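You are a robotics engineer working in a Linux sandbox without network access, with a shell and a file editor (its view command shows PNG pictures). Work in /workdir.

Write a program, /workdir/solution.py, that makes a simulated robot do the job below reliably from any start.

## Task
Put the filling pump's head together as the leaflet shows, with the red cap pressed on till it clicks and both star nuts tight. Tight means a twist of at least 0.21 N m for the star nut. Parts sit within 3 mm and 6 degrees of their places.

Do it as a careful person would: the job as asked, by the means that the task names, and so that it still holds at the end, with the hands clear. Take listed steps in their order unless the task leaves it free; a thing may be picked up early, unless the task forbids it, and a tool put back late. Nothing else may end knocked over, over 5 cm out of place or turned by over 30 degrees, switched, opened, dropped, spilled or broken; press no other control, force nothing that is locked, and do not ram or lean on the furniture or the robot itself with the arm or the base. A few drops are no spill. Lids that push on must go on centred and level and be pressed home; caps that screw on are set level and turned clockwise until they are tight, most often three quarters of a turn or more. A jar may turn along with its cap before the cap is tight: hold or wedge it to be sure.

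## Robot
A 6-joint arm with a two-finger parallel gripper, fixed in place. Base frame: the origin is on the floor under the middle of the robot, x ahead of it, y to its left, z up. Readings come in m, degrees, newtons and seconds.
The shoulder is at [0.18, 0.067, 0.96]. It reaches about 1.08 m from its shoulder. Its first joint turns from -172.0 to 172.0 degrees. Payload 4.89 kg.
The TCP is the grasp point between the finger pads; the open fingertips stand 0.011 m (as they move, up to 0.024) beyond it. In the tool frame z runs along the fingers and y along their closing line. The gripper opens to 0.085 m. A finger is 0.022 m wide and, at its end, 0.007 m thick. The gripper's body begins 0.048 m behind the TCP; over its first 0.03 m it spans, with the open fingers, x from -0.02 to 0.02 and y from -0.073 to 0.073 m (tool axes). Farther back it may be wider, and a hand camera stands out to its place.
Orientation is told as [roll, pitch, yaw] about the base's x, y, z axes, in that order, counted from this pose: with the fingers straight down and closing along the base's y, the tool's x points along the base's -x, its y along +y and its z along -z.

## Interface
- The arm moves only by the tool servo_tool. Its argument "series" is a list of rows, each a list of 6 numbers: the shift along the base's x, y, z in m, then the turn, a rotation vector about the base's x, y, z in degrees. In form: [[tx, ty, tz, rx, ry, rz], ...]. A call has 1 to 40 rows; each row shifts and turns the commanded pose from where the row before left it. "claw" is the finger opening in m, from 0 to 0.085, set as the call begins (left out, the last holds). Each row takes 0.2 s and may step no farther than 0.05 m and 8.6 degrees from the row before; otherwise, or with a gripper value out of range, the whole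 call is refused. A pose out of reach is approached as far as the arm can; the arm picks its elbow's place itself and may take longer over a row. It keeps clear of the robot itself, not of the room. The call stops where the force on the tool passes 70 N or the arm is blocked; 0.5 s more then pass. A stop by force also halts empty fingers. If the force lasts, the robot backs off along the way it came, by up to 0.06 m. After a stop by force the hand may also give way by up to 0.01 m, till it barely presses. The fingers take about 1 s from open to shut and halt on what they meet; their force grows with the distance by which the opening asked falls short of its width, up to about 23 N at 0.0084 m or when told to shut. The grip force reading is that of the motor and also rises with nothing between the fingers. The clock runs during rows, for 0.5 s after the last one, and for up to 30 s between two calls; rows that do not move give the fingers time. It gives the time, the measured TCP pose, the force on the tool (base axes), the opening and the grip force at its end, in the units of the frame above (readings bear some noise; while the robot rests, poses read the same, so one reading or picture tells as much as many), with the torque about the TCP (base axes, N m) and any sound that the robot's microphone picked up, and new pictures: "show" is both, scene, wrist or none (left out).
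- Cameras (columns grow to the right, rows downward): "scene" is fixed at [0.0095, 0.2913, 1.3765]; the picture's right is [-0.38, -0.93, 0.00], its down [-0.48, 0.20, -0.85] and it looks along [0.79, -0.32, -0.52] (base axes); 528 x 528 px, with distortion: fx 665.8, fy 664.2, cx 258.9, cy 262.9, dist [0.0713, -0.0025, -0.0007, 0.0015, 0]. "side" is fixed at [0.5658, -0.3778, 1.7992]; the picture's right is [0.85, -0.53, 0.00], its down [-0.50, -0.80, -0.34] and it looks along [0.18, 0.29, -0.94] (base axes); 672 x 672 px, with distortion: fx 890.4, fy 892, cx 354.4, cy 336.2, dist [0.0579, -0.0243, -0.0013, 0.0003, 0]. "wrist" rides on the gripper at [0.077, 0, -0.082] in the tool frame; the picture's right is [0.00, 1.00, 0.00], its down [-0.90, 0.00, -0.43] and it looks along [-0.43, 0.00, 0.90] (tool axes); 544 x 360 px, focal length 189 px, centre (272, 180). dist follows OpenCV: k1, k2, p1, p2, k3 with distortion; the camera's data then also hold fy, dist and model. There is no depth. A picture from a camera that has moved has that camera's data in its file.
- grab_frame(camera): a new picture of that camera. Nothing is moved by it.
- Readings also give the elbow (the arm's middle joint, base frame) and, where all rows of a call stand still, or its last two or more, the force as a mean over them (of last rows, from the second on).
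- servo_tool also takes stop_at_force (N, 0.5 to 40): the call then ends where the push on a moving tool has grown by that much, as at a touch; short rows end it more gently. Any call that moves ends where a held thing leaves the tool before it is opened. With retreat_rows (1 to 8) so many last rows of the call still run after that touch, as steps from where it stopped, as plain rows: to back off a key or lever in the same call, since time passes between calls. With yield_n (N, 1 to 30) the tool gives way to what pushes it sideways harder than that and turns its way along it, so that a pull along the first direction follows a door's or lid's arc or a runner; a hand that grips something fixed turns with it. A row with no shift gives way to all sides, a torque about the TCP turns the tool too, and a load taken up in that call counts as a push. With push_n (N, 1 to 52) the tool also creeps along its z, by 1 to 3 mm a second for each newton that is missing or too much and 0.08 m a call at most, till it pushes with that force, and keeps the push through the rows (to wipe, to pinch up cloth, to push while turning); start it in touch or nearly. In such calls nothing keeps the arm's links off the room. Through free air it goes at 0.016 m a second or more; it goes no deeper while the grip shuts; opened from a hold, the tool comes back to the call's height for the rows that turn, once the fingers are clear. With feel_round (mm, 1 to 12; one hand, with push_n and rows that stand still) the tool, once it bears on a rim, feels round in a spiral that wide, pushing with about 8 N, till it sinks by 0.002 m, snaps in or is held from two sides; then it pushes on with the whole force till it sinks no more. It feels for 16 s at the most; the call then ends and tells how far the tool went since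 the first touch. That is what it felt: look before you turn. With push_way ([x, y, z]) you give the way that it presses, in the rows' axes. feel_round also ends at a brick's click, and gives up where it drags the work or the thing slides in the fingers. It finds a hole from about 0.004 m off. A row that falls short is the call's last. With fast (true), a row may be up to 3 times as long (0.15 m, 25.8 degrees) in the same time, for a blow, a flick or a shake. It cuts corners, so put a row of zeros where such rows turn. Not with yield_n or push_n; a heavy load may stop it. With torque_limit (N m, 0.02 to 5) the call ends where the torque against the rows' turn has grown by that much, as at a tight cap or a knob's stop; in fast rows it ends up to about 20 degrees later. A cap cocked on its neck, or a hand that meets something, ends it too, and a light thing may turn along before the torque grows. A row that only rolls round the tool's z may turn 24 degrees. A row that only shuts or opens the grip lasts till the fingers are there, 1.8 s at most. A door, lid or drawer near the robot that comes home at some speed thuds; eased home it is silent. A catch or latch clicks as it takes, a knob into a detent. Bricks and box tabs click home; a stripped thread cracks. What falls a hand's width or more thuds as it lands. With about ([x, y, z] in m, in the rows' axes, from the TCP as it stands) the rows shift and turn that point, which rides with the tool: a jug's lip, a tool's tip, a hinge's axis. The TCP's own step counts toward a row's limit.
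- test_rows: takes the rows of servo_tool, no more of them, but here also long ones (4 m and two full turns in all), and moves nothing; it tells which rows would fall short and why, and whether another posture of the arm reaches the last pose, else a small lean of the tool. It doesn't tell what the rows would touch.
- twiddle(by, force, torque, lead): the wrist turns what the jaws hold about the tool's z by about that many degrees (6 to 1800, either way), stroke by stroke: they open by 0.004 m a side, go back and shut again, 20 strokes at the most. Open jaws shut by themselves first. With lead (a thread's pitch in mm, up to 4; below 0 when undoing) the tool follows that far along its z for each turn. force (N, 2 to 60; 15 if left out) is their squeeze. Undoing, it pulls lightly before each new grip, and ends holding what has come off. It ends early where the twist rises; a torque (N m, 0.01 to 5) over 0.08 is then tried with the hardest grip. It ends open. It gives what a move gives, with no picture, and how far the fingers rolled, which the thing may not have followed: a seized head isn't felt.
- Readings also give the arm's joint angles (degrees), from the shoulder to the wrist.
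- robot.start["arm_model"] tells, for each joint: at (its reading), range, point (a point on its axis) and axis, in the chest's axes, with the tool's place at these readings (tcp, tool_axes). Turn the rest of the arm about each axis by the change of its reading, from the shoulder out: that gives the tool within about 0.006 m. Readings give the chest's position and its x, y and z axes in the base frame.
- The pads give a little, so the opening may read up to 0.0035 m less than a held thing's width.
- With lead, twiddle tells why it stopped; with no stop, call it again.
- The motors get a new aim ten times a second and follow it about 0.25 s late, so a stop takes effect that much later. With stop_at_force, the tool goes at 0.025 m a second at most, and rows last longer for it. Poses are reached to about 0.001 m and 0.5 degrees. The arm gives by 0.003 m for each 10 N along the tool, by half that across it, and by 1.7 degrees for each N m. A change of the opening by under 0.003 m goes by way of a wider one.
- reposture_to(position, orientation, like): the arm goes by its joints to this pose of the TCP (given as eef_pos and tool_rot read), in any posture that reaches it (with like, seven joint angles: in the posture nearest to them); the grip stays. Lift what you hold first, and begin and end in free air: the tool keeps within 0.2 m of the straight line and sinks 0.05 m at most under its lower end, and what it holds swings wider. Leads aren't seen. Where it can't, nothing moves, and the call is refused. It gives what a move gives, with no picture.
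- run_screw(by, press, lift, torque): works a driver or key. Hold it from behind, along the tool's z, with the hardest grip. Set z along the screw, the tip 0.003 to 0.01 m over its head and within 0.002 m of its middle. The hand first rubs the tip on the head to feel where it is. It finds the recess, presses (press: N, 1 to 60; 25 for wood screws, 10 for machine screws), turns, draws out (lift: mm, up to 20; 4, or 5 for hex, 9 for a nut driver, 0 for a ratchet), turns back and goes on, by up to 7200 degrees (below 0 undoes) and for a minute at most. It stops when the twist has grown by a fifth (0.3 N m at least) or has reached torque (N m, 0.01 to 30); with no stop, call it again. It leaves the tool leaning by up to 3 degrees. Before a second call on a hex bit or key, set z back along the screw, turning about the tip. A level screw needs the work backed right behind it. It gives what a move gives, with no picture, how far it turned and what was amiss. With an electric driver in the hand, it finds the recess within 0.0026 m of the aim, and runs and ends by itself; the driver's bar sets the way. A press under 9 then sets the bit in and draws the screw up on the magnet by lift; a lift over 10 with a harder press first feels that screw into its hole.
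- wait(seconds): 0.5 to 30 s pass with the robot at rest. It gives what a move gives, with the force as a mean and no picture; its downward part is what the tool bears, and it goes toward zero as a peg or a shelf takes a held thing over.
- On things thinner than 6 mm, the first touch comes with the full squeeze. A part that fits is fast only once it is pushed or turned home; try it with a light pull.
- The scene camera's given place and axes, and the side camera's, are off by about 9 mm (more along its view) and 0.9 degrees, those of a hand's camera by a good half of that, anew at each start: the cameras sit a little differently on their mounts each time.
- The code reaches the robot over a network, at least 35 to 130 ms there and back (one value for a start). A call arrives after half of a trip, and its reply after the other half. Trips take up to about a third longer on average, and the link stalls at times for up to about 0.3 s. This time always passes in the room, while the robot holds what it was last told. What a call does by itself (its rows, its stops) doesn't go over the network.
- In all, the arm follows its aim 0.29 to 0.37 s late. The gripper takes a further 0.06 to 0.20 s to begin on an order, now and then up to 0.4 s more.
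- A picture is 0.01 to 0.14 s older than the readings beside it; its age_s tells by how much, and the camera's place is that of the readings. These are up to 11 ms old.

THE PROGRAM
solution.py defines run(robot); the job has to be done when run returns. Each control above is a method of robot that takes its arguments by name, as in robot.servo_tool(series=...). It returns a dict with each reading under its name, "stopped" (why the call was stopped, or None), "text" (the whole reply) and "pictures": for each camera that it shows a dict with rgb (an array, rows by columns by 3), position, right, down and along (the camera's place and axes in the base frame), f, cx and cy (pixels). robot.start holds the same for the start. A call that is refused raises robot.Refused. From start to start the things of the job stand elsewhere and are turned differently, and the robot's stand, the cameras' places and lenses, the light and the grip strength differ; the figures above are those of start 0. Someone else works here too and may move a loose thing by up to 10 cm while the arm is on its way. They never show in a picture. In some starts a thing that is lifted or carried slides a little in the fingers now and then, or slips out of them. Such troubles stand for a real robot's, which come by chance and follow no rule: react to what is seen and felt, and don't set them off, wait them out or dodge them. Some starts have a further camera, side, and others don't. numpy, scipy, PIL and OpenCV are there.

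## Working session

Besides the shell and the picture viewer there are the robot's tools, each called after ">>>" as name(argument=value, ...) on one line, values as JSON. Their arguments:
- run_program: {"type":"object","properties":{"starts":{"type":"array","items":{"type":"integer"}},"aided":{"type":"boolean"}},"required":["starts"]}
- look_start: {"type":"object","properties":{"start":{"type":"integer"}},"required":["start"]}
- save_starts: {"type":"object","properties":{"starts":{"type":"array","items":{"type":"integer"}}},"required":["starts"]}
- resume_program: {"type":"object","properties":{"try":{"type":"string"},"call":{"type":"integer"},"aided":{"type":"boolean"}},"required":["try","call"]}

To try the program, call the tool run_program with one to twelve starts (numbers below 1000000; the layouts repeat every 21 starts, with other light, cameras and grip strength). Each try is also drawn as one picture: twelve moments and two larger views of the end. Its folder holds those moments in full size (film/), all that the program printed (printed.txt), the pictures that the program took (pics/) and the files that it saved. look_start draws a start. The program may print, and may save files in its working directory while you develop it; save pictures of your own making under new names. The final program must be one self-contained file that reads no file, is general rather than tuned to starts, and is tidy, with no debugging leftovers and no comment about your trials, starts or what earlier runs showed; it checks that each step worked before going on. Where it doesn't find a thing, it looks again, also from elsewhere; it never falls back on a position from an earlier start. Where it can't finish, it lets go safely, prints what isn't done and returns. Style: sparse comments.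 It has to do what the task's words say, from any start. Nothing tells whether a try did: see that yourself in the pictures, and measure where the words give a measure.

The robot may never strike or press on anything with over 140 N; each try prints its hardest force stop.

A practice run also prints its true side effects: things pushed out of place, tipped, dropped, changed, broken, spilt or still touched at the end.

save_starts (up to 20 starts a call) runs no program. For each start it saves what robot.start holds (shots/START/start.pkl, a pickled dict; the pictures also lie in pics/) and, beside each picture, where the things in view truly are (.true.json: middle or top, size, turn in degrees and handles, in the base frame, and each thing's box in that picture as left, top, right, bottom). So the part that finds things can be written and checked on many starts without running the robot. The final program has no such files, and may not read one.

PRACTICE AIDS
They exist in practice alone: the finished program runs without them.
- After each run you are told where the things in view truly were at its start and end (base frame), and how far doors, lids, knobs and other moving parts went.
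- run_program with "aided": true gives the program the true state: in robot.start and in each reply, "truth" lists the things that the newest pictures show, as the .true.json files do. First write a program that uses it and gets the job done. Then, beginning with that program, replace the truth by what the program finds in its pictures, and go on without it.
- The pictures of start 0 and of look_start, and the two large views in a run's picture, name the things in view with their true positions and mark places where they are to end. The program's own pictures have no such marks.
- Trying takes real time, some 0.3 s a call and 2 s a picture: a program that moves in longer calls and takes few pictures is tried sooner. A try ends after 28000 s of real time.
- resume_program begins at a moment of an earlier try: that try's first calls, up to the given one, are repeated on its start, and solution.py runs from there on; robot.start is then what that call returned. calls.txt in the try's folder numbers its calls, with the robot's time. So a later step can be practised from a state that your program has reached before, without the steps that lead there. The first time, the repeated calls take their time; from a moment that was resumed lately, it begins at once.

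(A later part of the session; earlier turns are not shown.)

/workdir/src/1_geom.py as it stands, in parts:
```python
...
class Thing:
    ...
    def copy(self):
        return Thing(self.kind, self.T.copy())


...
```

>>> run_program(starts=[2112,2113,2114,2115,2116,2117,2118,2119,2120,31504,31506,31510])

```text
start 2112: the program ran to its end; ended at 1065 s after 324 calls; force stops 0; side effects: none; picture: runs/022_start2112/film.png
truly, at the start (base frame, m): pump drive middle [0.445, -0.656, 0.811], turned -90.0 degrees; pump rotor middle [0.445, -0.457, 0.759], turned 104.0 degrees; pump roller middle [0.314, -0.754, 0.75], turned -158.0 degrees; pump roller middle [0.54, -0.471, 0.75], turned 44.0 degrees; pump roller middle [0.346, -0.69, 0.75], turned 117.0 degrees; pump roller middle [0.579, -0.366, 0.75], turned -81.0 degrees; rotor disc middle [0.522, -0.299, 0.744], turned 148.0 degrees; track shoe middle [0.443, -0.838, 0.768], turned 17.0 degrees; track shoe middle [0.568, -0.786, 0.768], turned 1.0 degrees; rotor guard middle [0.325, -0.58, 0.745], turned -91.0 degrees; retaining cap middle [0.366, -0.845, 0.747], turned -129.0 degrees; star nut middle [0.475, -0.909, 0.748], turned 135.0 degrees; star nut middle [0.293, -0.839, 0.748], turned 65.0 degrees
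truly, at the end (base frame, m): pump drive middle [0.445, -0.656, 0.811], turned -90.0 degrees; pump rotor middle [0.445, -0.656, 0.821], turned 91.0 degrees; pump roller middle [0.445, -0.635, 0.822], turned -158.0 degrees; pump roller middle [0.424, -0.656, 0.822], turned 110.0 degrees; pump roller middle [0.466, -0.655, 0.822], turned 119.0 degrees; pump roller middle [0.446, -0.676, 0.822], turned -117.0 degrees; rotor disc middle [0.446, -0.656, 0.836], turned 92.0 degrees; track shoe middle [0.446, -0.704, 0.83], turned -90.0 degrees; track shoe middle [0.445, -0.606, 0.83], turned 90.0 degrees; rotor guard middle [0.444, -0.656, 0.863], turned -90.0 degrees; retaining cap middle [0.445, -0.656, 0.848], turned -111.0 degrees; star nut middle [0.462, -0.6, 0.876], turned 118.0 degrees; star nut middle [0.428, -0.712, 0.876], turned -1.0 degrees; pump leaflet middle [0.717, -0.606, 0.873], turned -91.0 degrees
The red cap clicked.
Another attempt, as the track shoe slipped out of the fingers.
Tightened star nut 1 to 0.40 N m.
Tightened star nut 2 to 0.37 N m.
The pump head is assembled.

start 2113: the program ran to its end; ended at 844 s after 264 calls; force stops 0; side effects: none; picture: runs/022_start2113/film.png
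truly, at the start (base frame, m): pump drive middle [0.437, -0.586, 0.811], turned -93.0 degrees; pump rotor middle [0.366, -0.398, 0.759], turned 174.0 degrees; pump roller middle [0.418, -0.254, 0.75], turned 5.0 degrees; pump roller middle [0.229, -0.536, 0.75], turned -116.0 degrees; pump roller middle [0.476, -0.46, 0.75], turned 43.0 degrees; pump roller middle [0.535, -0.654, 0.75], turned 46.0 degrees; rotor disc middle [0.51, -0.376, 0.744], turned -72.0 degrees; track shoe middle [0.465, -0.837, 0.768], turned 66.0 degrees; track shoe middle [0.378, -0.827, 0.768], turned -53.0 degrees; rotor guard middle [0.317, -0.685, 0.745], turned 93.0 degrees; retaining cap middle [0.493, -0.737, 0.747], turned -159.0 degrees; star nut middle [0.533, -0.452, 0.748], turned -94.0 degrees; star nut middle [0.292, -0.571, 0.748], turned 101.0 degrees; pump leaflet middle [0.699, -0.493, 0.873], turned -80.0 degrees; blue source line middle [0.605, -0.115, 0.743]; blue line plug middle [0.731, -0.137, 0.746], turned -90.0 degrees
truly, at the end (base frame, m): pump drive middle [0.437, -0.586, 0.811], turned -93.0 degrees; pump rotor middle [0.437, -0.586, 0.821], turned 176.0 degrees; pump roller middle [0.458, -0.588, 0.822], turned 55.0 degrees; pump roller middle [0.436, -0.607, 0.822], turned -109.0 degrees; pump roller middle [0.416, -0.585, 0.822], turned 145.0 degrees; pump roller middle [0.438, -0.565, 0.822], turned 125.0 degrees; rotor disc middle [0.436, -0.586, 0.836], turned -94.0 degrees; track shoe middle [0.439, -0.538, 0.83], turned 86.0 degrees; track shoe middle [0.434, -0.635, 0.83], turned -93.0 degrees; rotor guard middle [0.436, -0.586, 0.863], turned 87.0 degrees; retaining cap middle [0.437, -0.586, 0.848], turned -162.0 degrees; star nut middle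 [0.457, -0.531, 0.876], turned 172.0 degrees; star nut middle [0.416, -0.641, 0.876], turned 52.0 degrees; pump leaflet middle [0.699, -0.493, 0.873], turned -80.0 degrees
The red cap clicked.
Tightened star nut 1 to 0.40 N m.
Tightened star nut 2 to 0.38 N m.
The pump head is assembled.

start 2114: the program ran to its end; ended at 824 s after 224 calls; force stops 0; side effects: none; picture: runs/022_start2114/film.png
truly, at the start (base frame, m): pump drive middle [0.682, -0.024, 0.811], turned -137.0 degrees; pump rotor middle [0.907, 0.192, 0.759], turned 27.0 degrees; pump roller middle [0.853, -0.028, 0.75], turned 150.0 degrees; pump roller middle [0.795, 0.173, 0.75], turned -25.0 degrees; pump roller middle [0.504, -0.046, 0.75], turned -151.0 degrees; pump roller middle [0.855, 0.085, 0.75], turned -75.0 degrees; rotor disc middle [0.93, 0.052, 0.744], turned 5.0 degrees; track shoe middle [0.696, 0.137, 0.768], turned -55.0 degrees; track shoe middle [0.7, -0.199, 0.768], turned 115.0 degrees; rotor guard middle [0.592, 0.064, 0.745], turned 52.0 degrees; retaining cap middle [0.726, -0.137, 0.747], turned 39.0 degrees; star nut middle [0.482, -0.161, 0.748], turned 76.0 degrees; star nut middle [0.66, -0.325, 0.748], turned -117.0 degrees
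truly, at the end (base frame, m): pump drive middle [0.682, -0.024, 0.811], turned -138.0 degrees; pump rotor middle [0.682, -0.024, 0.821], turned 42.0 degrees; pump roller middle [0.697, -0.01, 0.822], turned -154.0 degrees; pump roller middle [0.696, -0.039, 0.822], turned -71.0 degrees; pump roller middle [0.668, -0.009, 0.822], turned -169.0 degrees; pump roller middle [0.666, -0.038, 0.822], turned -16.0 degrees; rotor disc middle [0.682, -0.024, 0.836], turned 42.0 degrees; track shoe middle [0.646, -0.057, 0.83], turned -138.0 degrees; track shoe middle [0.718, 0.01, 0.83], turned 42.0 degrees; rotor guard middle [0.682, -0.024, 0.863], turned 42.0 degrees; retaining cap middle [0.682, -0.024, 0.848], turned -79.0 degrees; star nut middle [0.629, -0.049, 0.876], turned 71.0 degrees; star nut middle [0.735, 0.001, 0.876], turned -177.0 degrees; pump leaflet middle [0.931, -0.223, 0.873], turned -142.0 degrees
The red cap clicked.
Tightened star nut 1 to 0.41 N m.
Tightened star nut 2 to 0.53 N m.
The pump head is assembled.

start 2115: the program ran to its end; ended at 938 s after 290 calls; force stops 0; side effects: none; picture: runs/022_start2115/film.png
truly, at the start (base frame, m): pump drive middle [0.824, -0.099, 0.811], turned -46.0 degrees; pump rotor middle [0.583, -0.104, 0.759], turned 44.0 degrees; pump roller middle [0.668, -0.106, 0.75], turned 25.0 degrees; pump roller middle [0.683, -0.013, 0.75], turned -159.0 degrees; pump roller middle [0.598, 0.012, 0.75], turned -79.0 degrees; pump roller middle [0.754, 0.03, 0.75], turned 66.0 degrees; rotor disc middle [0.566, 0.114, 0.744], turned -135.0 degrees; track shoe middle [0.854, -0.37, 0.768], turned 29.0 degrees; track shoe middle [0.977, -0.239, 0.768], turned 160.0 degrees; rotor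 guard middle [0.742, -0.283, 0.745], turned 118.0 degrees; retaining cap middle [0.913, -0.211, 0.747], turned 176.0 degrees; star nut middle [0.618, -0.175, 0.748], turned -122.0 degrees; star nut middle [1.074, -0.16, 0.748], turned -16.0 degrees
truly, at the end (base frame, m): pump drive middle [0.823, -0.099, 0.811], turned -46.0 degrees; pump rotor middle [0.823, -0.099, 0.821], turned 44.0 degrees; pump roller middle [0.809, -0.085, 0.822], turned 0.0 degrees; pump roller middle [0.808, -0.114, 0.822], turned -98.0 degrees; pump roller middle [0.838, -0.115, 0.822], turned -109.0 degrees; pump roller middle [0.839, -0.084, 0.822], turned 114.0 degrees; rotor disc middle [0.823, -0.098, 0.836], turned 134.0 degrees; track shoe middle [0.857, -0.134, 0.83], turned -46.0 degrees; track shoe middle [0.789, -0.064, 0.83], turned 133.0 degrees; rotor guard middle [0.823, -0.099, 0.863], turned 133.0 degrees; retaining cap middle [0.823, -0.099, 0.848], turned 179.0 degrees; star nut middle [0.85, -0.151, 0.876], turned 159.0 degrees; star nut middle [0.797, -0.047, 0.876], turned 46.0 degrees; pump leaflet middle [0.954, 0.113, 0.873], turned -37.0 degrees
The red cap clicked.
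Another attempt, as the track shoe slipped out of the fingers.
Tightened star nut 1 to 0.38 N m.
Tightened star nut 2 to 0.37 N m.
The pump head is assembled.

start 2116: the program ran to its end; ended at 959 s after 301 calls; force stops 0; side effects: none; picture: runs/022_start2116/film.png
truly, at the start (base frame, m): pump drive middle [0.517, -0.6, 0.811], turned -86.0 degrees; pump rotor middle [0.576, -0.438, 0.759], turned 82.0 degrees; pump roller middle [0.442, -0.278, 0.75], turned 97.0 degrees; pump roller middle [0.431, -0.452, 0.75], turned -160.0 degrees; pump roller middle [0.615, -0.543, 0.75], turned -163.0 degrees; pump roller middle [0.464, -0.334, 0.75], turned -42.0 degrees; rotor disc middle [0.666, -0.404, 0.744], turned 159.0 degrees; track shoe middle [0.484, -0.856, 0.768], turned -34.0 degrees; track shoe middle [0.417, -0.77, 0.768], turned 164.0 degrees; rotor guard middle [0.374, -0.629, 0.745], turned -121.0 degrees; retaining cap middle [0.614, -0.764, 0.747], turned 90.0 degrees; star nut middle [0.502, -0.732, 0.748], turned 21.0 degrees; star nut middle [0.355, -0.43, 0.748], turned 45.0 degrees
truly, at the end (base frame, m): pump drive middle [0.517, -0.6, 0.811], turned -86.0 degrees; pump rotor middle [0.518, -0.6, 0.821], turned 95.0 degrees; pump roller middle [0.538, -0.599, 0.822], turned 153.0 degrees; pump roller middle [0.497, -0.602, 0.822], turned -83.0 degrees; pump roller middle [0.516, -0.579, 0.822], turned 118.0 degrees; pump roller middle [0.519, -0.62, 0.822], turned -64.0 degrees; rotor disc middle [0.518, -0.6, 0.836], turned 95.0 degrees; track shoe middle [0.514, -0.552, 0.83], turned 95.0 degrees; track shoe middle [0.521, -0.649, 0.83], turned -86.0 degrees; rotor guard middle [0.517, -0.6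, 0.863], turned -86.0 degrees; retaining cap middle [0.517, -0.6, 0.848], turned 26.0 degrees; star nut middle [0.531, -0.543, 0.876], turned -60.0 degrees; star nut middle [0.504, -0.657, 0.876], turned 1.0 degrees; pump leaflet middle [0.783, -0.678, 0.873], turned -87.0 degrees
The red cap clicked.
Tightened star nut 1 to 0.42 N m.
Tightened star nut 2 to 0.39 N m.
The pump head is assembled.

start 2117: the program ran to its end; ended at 851 s after 254 calls; force stops 0; side effects: none; picture: runs/022_start2117/film.png
truly, at the start (base frame, m): pump drive middle [0.646, -0.395, 0.811], turned 149.0 degrees; pump rotor middle [0.691, -0.199, 0.759], turned 9.0 degrees; pump roller middle [0.738, -0.31, 0.75], turned 84.0 degrees; pump roller middle [0.801, -0.247, 0.75], turned 113.0 degrees; pump roller middle [0.86, -0.265, 0.75], turned -3.0 degrees; pump roller middle [0.445, -0.4, 0.75], turned -62.0 degrees; rotor disc middle [0.767, -0.143, 0.744], turned 60.0 degrees; track shoe middle [0.801, -0.328, 0.768], turned 121.0 degrees; track shoe middle [0.536, -0.5, 0.768], turned -26.0 degrees; rotor guard middle [0.557, -0.262, 0.745], turned 41.0 degrees; retaining cap middle [0.623, -0.537, 0.747], turned -45.0 degrees; star nut middle [0.389, -0.566, 0.748], turned -89.0 degrees; star nut middle [0.52, -0.668, 0.748], turned 77.0 degrees
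truly, at the end (base frame, m): pump drive middle [0.645, -0.395, 0.811], turned 148.0 degrees; pump rotor middle [0.645, -0.395, 0.821], turned -29.0 degrees; pump roller middle [0.663, -0.405, 0.822], turned 90.0 degrees; pump roller middle [0.627, -0.386, 0.822], turned 122.0 degrees; pump roller middle [0.635, -0.413, 0.822], turned -97.0 degrees; pump roller middle [0.655, -0.376, 0.822], turned -115.0 degrees; rotor disc middle [0.644, -0.395, 0.836], turned -29.0 degrees; track shoe middle [0.603, -0.37, 0.83], turned 148.0 degrees; track shoe middle [0.687, -0.42, 0.83], turned -33.0 degrees; rotor guard middle [0.644, -0.395, 0.863], turned -32.0 degrees; retaining cap middle [0.645, -0.395, 0.848], turned -36.0 degrees; star nut middle [0.607, -0.351, 0.876], turned -68.0 degrees; star nut middle [0.684, -0.439, 0.876], turned 55.0 degrees; pump leaflet middle [0.795, -0.621, 0.873], turned -130.0 degrees
The red cap clicked.
Tightened star nut 1 to 0.45 N m.
Tightened star nut 2 to 0.40 N m.
The pump head is assembled.

start 2118: the program ran to its end; ended at 935 s after 277 calls; force stops 0; side effects: none; picture: runs/022_start2118/film.png
truly, at the start (base frame, m): pump drive middle [0.39, 0.665, 0.811], turned 0.0 degrees; pump rotor middle [0.255, 0.681, 0.759], turned 83.0 degrees; pump roller middle [0.548, 0.629, 0.75], turned 119.0 degrees; pump roller middle [0.305, 0.76, 0.75], turned 74.0 degrees; pump roller middle [0.253, 0.595, 0.75], turned -15.0 degrees; pump roller middle [0.378, 0.494, 0.75], turned -131.0 degrees; rotor disc middle [0.126, 0.57, 0.744], turned -44.0 degrees; track shoe middle [0.475, 0.769, 0.768], turned 105.0 degrees; track shoe middle [0.59, 0.76, 0.768], turned 43.0 degrees; rotor guard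 middle [0.5, 0.533, 0.745], turned -18.0 degrees; retaining cap middle [0.644, 0.492, 0.747], turned -44.0 degrees; star nut middle [0.663, 0.544, 0.748], turned 48.0 degrees; star nut middle [0.61, 0.69, 0.748], turned -87.0 degrees
truly, at the end (base frame, m): pump drive middle [0.39, 0.665, 0.811], turned 0.0 degrees; pump rotor middle [0.39, 0.665, 0.821], turned 89.0 degrees; pump roller middle [0.369, 0.666, 0.822], turned 89.0 degrees; pump roller middle [0.41, 0.665, 0.822], turned 23.0 degrees; pump roller middle [0.39, 0.686, 0.822], turned 22.0 degrees; pump roller middle [0.39, 0.644, 0.822], turned -73.0 degrees; rotor disc middle [0.39, 0.665, 0.836], turned -91.0 degrees; track shoe middle [0.439, 0.665, 0.83], turned 0.0 degrees; track shoe middle [0.342, 0.665, 0.83], turned 180.0 degrees; rotor guard middle [0.39, 0.665, 0.863], turned -1.0 degrees; retaining cap middle [0.39, 0.665, 0.848], turned -21.0 degrees; star nut middle [0.334, 0.682, 0.876], turned 26.0 degrees; star nut middle [0.446, 0.648, 0.876], turned -94.0 degrees; pump leaflet middle [0.381, 0.966, 0.873], turned 17.0 degrees
The red cap clicked.
Tightened star nut 1 to 0.45 N m.
Tightened star nut 2 to 0.46 N m.
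The pump head is assembled.

start 2119: the program ran to its end; ended at 943 s after 280 calls; force stops 0; side effects: none; picture: runs/022_start2119/film.png
truly, at the start (base frame, m): pump drive middle [0.541, -0.589, 0.811], turned 84.0 degrees; pump rotor middle [0.447, -0.737, 0.759], turned -54.0 degrees; pump roller middle [0.336, -0.277, 0.75], turned 177.0 degrees; pump roller middle [0.571, -0.398, 0.75], turned 82.0 degrees; pump roller middle [0.309, -0.698, 0.75], turned -81.0 degrees; pump roller middle [0.575, -0.334, 0.75], turned 62.0 degrees; rotor disc middle [0.463, -0.238, 0.744], turned -163.0 degrees; track shoe middle [0.535, -0.825, 0.768], turned -96.0 degrees; track shoe middle [0.569, -0.733, 0.768], turned 27.0 degrees; rotor guard middle [0.353, -0.594, 0.745], turned -86.0 degrees; retaining cap middle [0.382, -0.452, 0.747], turned 80.0 degrees; star nut middle [0.435, -0.51, 0.748], turned -15.0 degrees; star nut middle [0.361, -0.824, 0.748], turned -74.0 degrees; blue source line middle [0.655, -0.115, 0.743]; blue line plug middle [0.782, -0.137, 0.746], turned -90.0 degrees; red source line middle [0.655, -0.025, 0.743]
truly, at the end (base frame, m): pump drive middle [0.541, -0.589, 0.811], turned 84.0 degrees; pump rotor middle [0.541, -0.589, 0.821], turned -7.0 degrees; pump roller middle [0.562, -0.591, 0.822], turned -73.0 degrees; pump roller middle [0.544, -0.568, 0.822], turned 37.0 degrees; pump roller middle [0.539, -0.61, 0.822], turned -89.0 degrees; pump roller middle [0.52, -0.587, 0.822], turned 114.0 degrees; rotor disc middle [0.54, -0.589, 0.836], turned 173.0 degrees; track shoe middle [0.546, -0.541, 0.83], turned 84.0 degrees; track shoe middle [0.536, -0.638, 0.83], turned -97.0 degrees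; rotor guard middle [0.541, -0.59, 0.863], turned -97.0 degrees; retaining cap middle [0.541, -0.589, 0.848], turned 90.0 degrees; star nut middle [0.518, -0.643, 0.876], turned -69.0 degrees; star nut middle [0.564, -0.536, 0.876], turned -71.0 degrees; pump leaflet middle [0.735, -0.614, 0.873], turned -93.0 degrees
Another attempt, as the roller did not come between the fingers.
Another attempt, as roller 4 does not go down its peg.
The red cap clicked.
Tightened star nut 1 to 0.44 N m.
Tightened star nut 2 to 0.39 N m.
The pump head is assembled.

start 2120: the program ran to its end; ended at 850 s after 245 calls; force stops 0; side effects: none; picture: runs/022_start2120/film.png
truly, at the start (base frame, m): pump drive middle [0.475, -0.529, 0.811], turned -93.0 degrees; pump rotor middle [0.521, -0.39, 0.759], turned -167.0 degrees; pump roller middle [0.327, -0.274, 0.75], turned 124.0 degrees; pump roller middle [0.505, -0.301, 0.75], turned 30.0 degrees; pump roller middle [0.601, -0.307, 0.75], turned -37.0 degrees; pump roller middle [0.397, -0.295, 0.75], turned -77.0 degrees; rotor disc middle [0.438, -0.383, 0.744], turned -85.0 degrees; track shoe middle [0.316, -0.726, 0.768], turned 58.0 degrees; track shoe middle [0.49, -0.677, 0.768], turned 78.0 degrees; rotor guard middle [0.332, -0.424, 0.745], turned 70.0 degrees; retaining cap middle [0.373, -0.597, 0.747], turned -62.0 degrees; star nut middle [0.58, -0.61, 0.748], turned 135.0 degrees; star nut middle [0.401, -0.789, 0.748], turned -139.0 degrees; blue source line middle [0.655, -0.065, 0.743]; red source line middle [0.655, 0.025, 0.743]; blue line plug middle [0.782, -0.087, 0.746], turned -90.0 degrees
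truly, at the end (base frame, m): pump drive middle [0.476, -0.529, 0.811], turned -93.0 degrees; pump rotor middle [0.476, -0.529, 0.821], turned 178.0 degrees; pump roller middle [0.475, -0.55, 0.822], turned 99.0 degrees; pump roller middle [0.497, -0.53, 0.822], turned 74.0 degrees; pump roller middle [0.454, -0.528, 0.822], turned 8.0 degrees; pump roller middle [0.476, -0.508, 0.822], turned -114.0 degrees; rotor disc middle [0.475, -0.529, 0.836], turned -93.0 degrees; track shoe middle [0.479, -0.481, 0.83], turned 87.0 degrees; track shoe middle [0.474, -0.578, 0.83], turned -93.0 degrees; rotor guard middle [0.476, -0.529, 0.863], turned 87.0 degrees; retaining cap middle [0.476, -0.529, 0.848], turned -119.0 degrees; star nut middle [0.456, -0.584, 0.876], turned -7.0 degrees; star nut middle [0.495, -0.474, 0.876], turned -127.0 degrees; pump leaflet middle [0.748, -0.58, 0.873], turned -81.0 degrees
The red cap clicked.
Tightened star nut 1 to 0.45 N m.
Tightened star nut 2 to 0.42 N m.
The pump head is assembled.

start 31504: the program ran to its end; ended at 1075 s after 329 calls; force stops 0; side effects: none; picture: runs/022_start31504/film.png
truly, at the start (base frame, m): pump drive middle [0.456, -0.581, 0.811], turned -88.0 degrees; pump rotor middle [0.315, -0.275, 0.759], turned 137.0 degrees; pump roller middle [0.484, -0.361, 0.75], turned 60.0 degrees; pump roller middle [0.571, -0.499, 0.75], turned -125.0 degrees; pump roller middle [0.427, -0.389, 0.75], turned -21.0 degrees; pump roller middle [0.391, -0.284, 0.75], turned -61.0 degrees; rotor disc middle [0.349, -0.37, 0.744], turned 0.0 degrees; track shoe middle [0.62, -0.804, 0.768], turned 93.0 degrees; track shoe middle [0.498, -0.808, 0.768], turned 92.0 degrees; rotor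 guard middle [0.328, -0.533, 0.745], turned -102.0 degrees; retaining cap middle [0.599, -0.637, 0.747], turned 18.0 degrees; star nut middle [0.364, -0.749, 0.748], turned -130.0 degrees; star nut middle [0.294, -0.7, 0.748], turned -132.0 degrees
truly, at the end (base frame, m): pump drive middle [0.456, -0.58, 0.811], turned -88.0 degrees; pump rotor middle [0.456, -0.581, 0.821], turned -178.0 degrees; pump roller middle [0.457, -0.601, 0.822], turned 33.0 degrees; pump roller middle [0.455, -0.56, 0.822], turned -156.0 degrees; pump roller middle [0.435, -0.582, 0.822], turned 51.0 degrees; pump roller middle [0.478, -0.58, 0.822], turned 0.0 degrees; rotor disc middle [0.456, -0.581, 0.836], turned 1.0 degrees; track shoe middle [0.454, -0.532, 0.83], turned 92.0 degrees; track shoe middle [0.458, -0.629, 0.83], turned -89.0 degrees; rotor guard middle [0.456, -0.581, 0.863], turned -88.0 degrees; retaining cap middle [0.456, -0.58, 0.848], turned 1.0 degrees; star nut middle [0.471, -0.524, 0.876], turned 179.0 degrees; star nut middle [0.44, -0.637, 0.876], turned -178.0 degrees; pump leaflet middle [0.741, -0.487, 0.873], turned -90.0 degrees
The red cap clicked.
Another attempt, as shoe 1 does not go down its peg.
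Another attempt, as the star nut slipped out of the fingers.
Tightened star nut 1 to 0.40 N m.
Tightened star nut 2 to 0.41 N m.
The pump head is assembled.

start 31506: the program ran to its end; ended at 913 s after 283 calls; force stops 0; side effects: none; picture: runs/022_start31506/film.png
truly, at the start (base frame, m): pump drive middle [0.509, -0.585, 0.811], turned -84.0 degrees; pump rotor middle [0.531, -0.425, 0.759], turned -92.0 degrees; pump roller middle [0.62, -0.374, 0.75], turned -80.0 degrees; pump roller middle [0.592, -0.456, 0.75], turned -133.0 degrees; pump roller middle [0.467, -0.445, 0.75], turned -87.0 degrees; pump roller middle [0.351, -0.397, 0.75], turned -55.0 degrees; rotor disc middle [0.525, -0.316, 0.744], turned 81.0 degrees; track shoe middle [0.63, -0.535, 0.768], turned 19.0 degrees; track shoe middle [0.431, -0.769, 0.768], turned -76.0 degrees; rotor guard middle [0.383, -0.603, 0.745], turned 97.0 degrees; retaining cap middle [0.467, -0.823, 0.747], turned 170.0 degrees; star nut middle [0.54, -0.766, 0.748], turned 46.0 degrees; star nut middle [0.346, -0.719, 0.748], turned 86.0 degrees
truly, at the end (base frame, m): pump drive middle [0.509, -0.585, 0.811], turned -84.0 degrees; pump rotor middle [0.509, -0.585, 0.821], turned -174.0 degrees; pump roller middle [0.489, -0.588, 0.822], turned -21.0 degrees; pump roller middle [0.53, -0.583, 0.822], turned -45.0 degrees; pump roller middle [0.507, -0.565, 0.822], turned -103.0 degrees; pump roller middle [0.512, -0.606, 0.822], turned -71.0 degrees; rotor disc middle [0.509, -0.585, 0.836], turned 96.0 degrees; track shoe middle [0.515, -0.633, 0.83], turned -83.0 degrees; track shoe middle [0.504, -0.536, 0.83], turned 96.0 degrees; rotor guard middle [0.51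, -0.585, 0.863], turned 96.0 degrees; retaining cap middle [0.509, -0.585, 0.848], turned 173.0 degrees; star nut middle [0.499, -0.643, 0.876], turned -58.0 degrees; star nut middle [0.52, -0.528, 0.876], turned 62.0 degrees; pump leaflet middle [0.808, -0.667, 0.873], turned -79.0 degrees
Another attempt, as the roller did not come between the fingers.
The red cap clicked.
Tightened star nut 1 to 0.37 N m.
Tightened star nut 2 to 0.45 N m.
The pump head is assembled.

start 31510: the program ran to its end; ended at 940 s after 313 calls; force stops 0; side effects: none; picture: runs/022_start31510/film.png
truly, at the start (base frame, m): pump drive middle [0.806, -0.159, 0.811], turned -40.0 degrees; pump rotor middle [0.708, 0.014, 0.759], turned 74.0 degrees; pump roller middle [0.68, -0.087, 0.75], turned -76.0 degrees; pump roller middle [0.949, -0.188, 0.75], turned -175.0 degrees; pump roller middle [0.828, -0.366, 0.75], turned -78.0 degrees; pump roller middle [0.617, -0.094, 0.75], turned -175.0 degrees; rotor disc middle [0.544, -0.002, 0.744], turned 30.0 degrees; track shoe middle [1.018, -0.257, 0.768], turned -147.0 degrees; track shoe middle [0.905, -0.376, 0.768], turned 146.0 degrees; rotor guard middle [0.743, -0.263, 0.745], turned -39.0 degrees; retaining cap middle [0.972, -0.117, 0.747], turned -180.0 degrees; star nut middle [0.916, -0.244, 0.748], turned -29.0 degrees; star nut middle [0.616, -0.187, 0.748], turned -59.0 degrees
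truly, at the end (base frame, m): pump drive middle [0.806, -0.159, 0.811], turned -40.0 degrees; pump rotor middle [0.807, -0.159, 0.821], turned 140.0 degrees; pump roller middle [0.791, -0.146, 0.822], turned -96.0 degrees; pump roller middle [0.793, -0.175, 0.822], turned -99.0 degrees; pump roller middle [0.821, -0.143, 0.822], turned 3.0 degrees; pump roller middle [0.822, -0.172, 0.822], turned -179.0 degrees; rotor disc middle [0.806, -0.158, 0.836], turned -40.0 degrees; track shoe middle [0.844, -0.19, 0.83], turned -40.0 degrees; track shoe middle [0.768, -0.128, 0.83], turned 140.0 degrees; rotor guard middle [0.807, -0.159, 0.863], turned -40.0 degrees; retaining cap middle [0.806, -0.159, 0.848], turned 177.0 degrees; star nut middle [0.774, -0.11, 0.876], turned -68.0 degrees; star nut middle [0.838, -0.208, 0.876], turned -73.0 degrees; pump leaflet middle [0.986, 0.082, 0.873], turned -44.0 degrees
The red cap clicked.
Tightened star nut 1 to 0.38 N m.
Tightened star nut 2 to 0.37 N m.
The pump head is assembled.
```

```bash
cd /workdir; for s in 2119 31506 31504; do echo $s; ls runs/022_start$s/pics | grep png | tr '\n' ' ' | cut -c1-900; echo; grep grab_frame runs/022_start$s/calls.txt | awk '{printf "%s@%s ",$1,$2}'; echo; done
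```

```text
2119
000_scene.png 000_side.png 000_wrist.png 002_wrist.png 005_wrist.png 007_wrist.png 010_wrist.png 012_wrist.png 015_wrist.png 018_wrist.png 020_wrist.png 023_wrist.png 026_wrist.png 029_wrist.png 031_wrist.png 034_wrist.png 043_wrist.png 050_wrist.png 053_wrist.png 056_wrist.png 064_wrist.png 071_wrist.png 073_wrist.png 082_wrist.png 084_wrist.png 087_wrist.png 089_wrist.png 092_wrist.png 098_wrist.png 104_wrist.png 107_wrist.png 115_wrist.png 122_wrist.png 125_wrist.png 132_wrist.png 148_wrist.png 154_wrist.png 159_wrist.png 161_wrist.png 167_wrist.png 173_wrist.png 175_wrist.png 181_wrist.png 188_wrist.png 190_wrist.png 196_wrist.png 204_wrist.png 208_wrist.png 219_wrist.png 226_wrist.png 234_wrist.png 237_wrist.png 243_wrist.png 252_wrist.png 254_wrist.png 260_wrist.png 287_wrist.png 289_wrist.png 298_wrist.png 323_wrist.png 

2@4.2 4@6.9 6@10.4 8@13.0 10@17.0 12@19.6 14@30.0 16@34.7 18@39.2 20@45.5 22@51.4 24@55.6 26@80.6 33@94.6 39@107.0 41@111.0 43@117.5 50@131.0 55@140.2 57@146.1 64@159.8 66@166.6 68@172.6 70@178.7 72@188.0 77@199.5 83@209.7 85@215.5 92@229.7 99@240.8 101@247.8 107@261.5 121@300.8 126@311.8 131@321.1 133@328.0 138@340.6 143@349.7 145@355.6 151@368.0 157@378.3 159@384.1 164@395.7 171@413.2 175@421.3 185@441.0 191@455.4 199@472.1 201@479.5 207@491.7 215@512.8 217@518.4 223@530.6 247@722.0 249@727.2 257@743.4 279@940.0 
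31506
000_scene.png 000_side.png 000_wrist.png 002_wrist.png 005_wrist.png 007_wrist.png 010_wrist.png 012_wrist.png 015_wrist.png 018_wrist.png 020_wrist.png 023_wrist.png 026_wrist.png 029_wrist.png 031_wrist.png 034_wrist.png 044_wrist.png 051_wrist.png 054_wrist.png 056_wrist.png 066_wrist.png 069_wrist.png 071_wrist.png 074_wrist.png 077_wrist.png 085_wrist.png 092_wrist.png 094_wrist.png 100_wrist.png 108_wrist.png 111_wrist.png 117_wrist.png 126_wrist.png 128_wrist.png 134_wrist.png 142_wrist.png 145_wrist.png 154_wrist.png 159_wrist.png 164_wrist.png 175_wrist.png 181_wrist.png 188_wrist.png 190_wrist.png 199_wrist.png 208_wrist.png 210_wrist.png 216_wrist.png 225_wrist.png 228_wrist.png 236_wrist.png 243_wrist.png 245_wrist.png 250_wrist.png 279_wrist.png 282_wrist.png 288_wrist.png 324_wrist.png 

2@3.6 4@6.2 6@9.5 8@12.1 10@16.2 12@18.8 14@30.9 16@35.6 18@40.0 20@46.3 22@51.4 24@55.6 26@80.3 34@95.8 40@108.2 42@112.2 44@117.8 52@132.4 54@139.2 56@144.3 58@150.3 60@159.3 67@172.8 73@183.6 75@188.9 80@200.1 87@211.3 89@216.5 94@228.3 102@240.6 104@246.7 109@257.5 117@269.7 119@276.2 127@291.4 132@300.6 136@307.9 146@329.3 152@341.7 158@350.9 160@356.7 168@371.2 176@390.1 178@394.6 183@407.9 192@428.2 194@436.0 202@450.0 208@461.6 210@467.0 215@477.5 241@679.8 243@684.7 249@697.4 282@910.4 
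31504
000_scene.png 000_side.png 000_wrist.png 002_wrist.png 005_wrist.png 007_wrist.png 010_wrist.png 012_wrist.png 015_wrist.png 018_wrist.png 020_wrist.png 023_wrist.png 026_wrist.png 029_wrist.png 031_wrist.png 034_wrist.png 042_wrist.png 052_wrist.png 055_wrist.png 058_wrist.png 064_wrist.png 070_wrist.png 073_wrist.png 081_wrist.png 090_wrist.png 093_wrist.png 100_wrist.png 107_wrist.png 109_wrist.png 118_wrist.png 127_wrist.png 130_wrist.png 135_wrist.png 142_wrist.png 145_wrist.png 154_wrist.png 160_wrist.png 165_wrist.png 176_wrist.png 182_wrist.png 198_wrist.png 200_wrist.png 202_wrist.png 205_wrist.png 211_wrist.png 218_wrist.png 222_wrist.png 233_wrist.png 239_wrist.png 245_wrist.png 247_wrist.png 253_wrist.png 261_wrist.png 263_wrist.png 276_wrist.png 278_wrist.png 281_wrist.png 283_wrist.png 285_wrist.png 291_wrist.png 321_wrist.png 326_wrist.png 336_wrist.png 338_wrist.png 345_w

2@3.8 4@6.6 6@10.5 8@13.3 10@18.2 12@21.0 14@32.9 16@37.7 18@42.4 20@48.8 22@53.8 24@58.3 26@82.0 32@95.9 40@111.3 42@115.5 44@121.7 49@133.1 54@142.4 56@147.5 63@161.2 71@174.3 73@179.7 79@192.9 85@203.8 87@210.1 95@226.2 103@239.5 105@245.5 110@257.4 116@268.4 118@273.9 126@288.8 132@300.0 136@311.0 146@334.9 151@348.5 165@391.3 167@396.6 169@401.0 171@408.5 177@420.8 183@437.1 187@446.4 197@471.6 202@483.6 208@501.6 210@506.7 215@518.2 223@532.3 225@537.6 237@559.5 239@565.2 241@571.2 243@578.3 245@588.1 251@600.7 277@806.9 281@819.0 291@844.1 293@846.5 300@861.5 328@1072.2 
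```

```bash
cd /workdir && python - <<'E'
import cv2,numpy as np
def row(s,ns):
    ims=[]
    for n in ns:
        im=cv2.imread(f'runs/022_start{s}/pics/{n:03d}_wrist.png')[20:300,112:432].copy()
        cv2.putText(im,f'{s}:{n}',(4,16),0,.5,(0,255,255),1); ims.append(im)
    return np.hstack(ims)
cv2.imwrite('v.png',np.vstack([row(2119,[73,82,84,87,92]),row(2119,[125,132,148,154,159]),row(31506,[56,66,69,71,77]),row(31504,[176,182,198,200,205])]))
E
```

```text
(no output)
```

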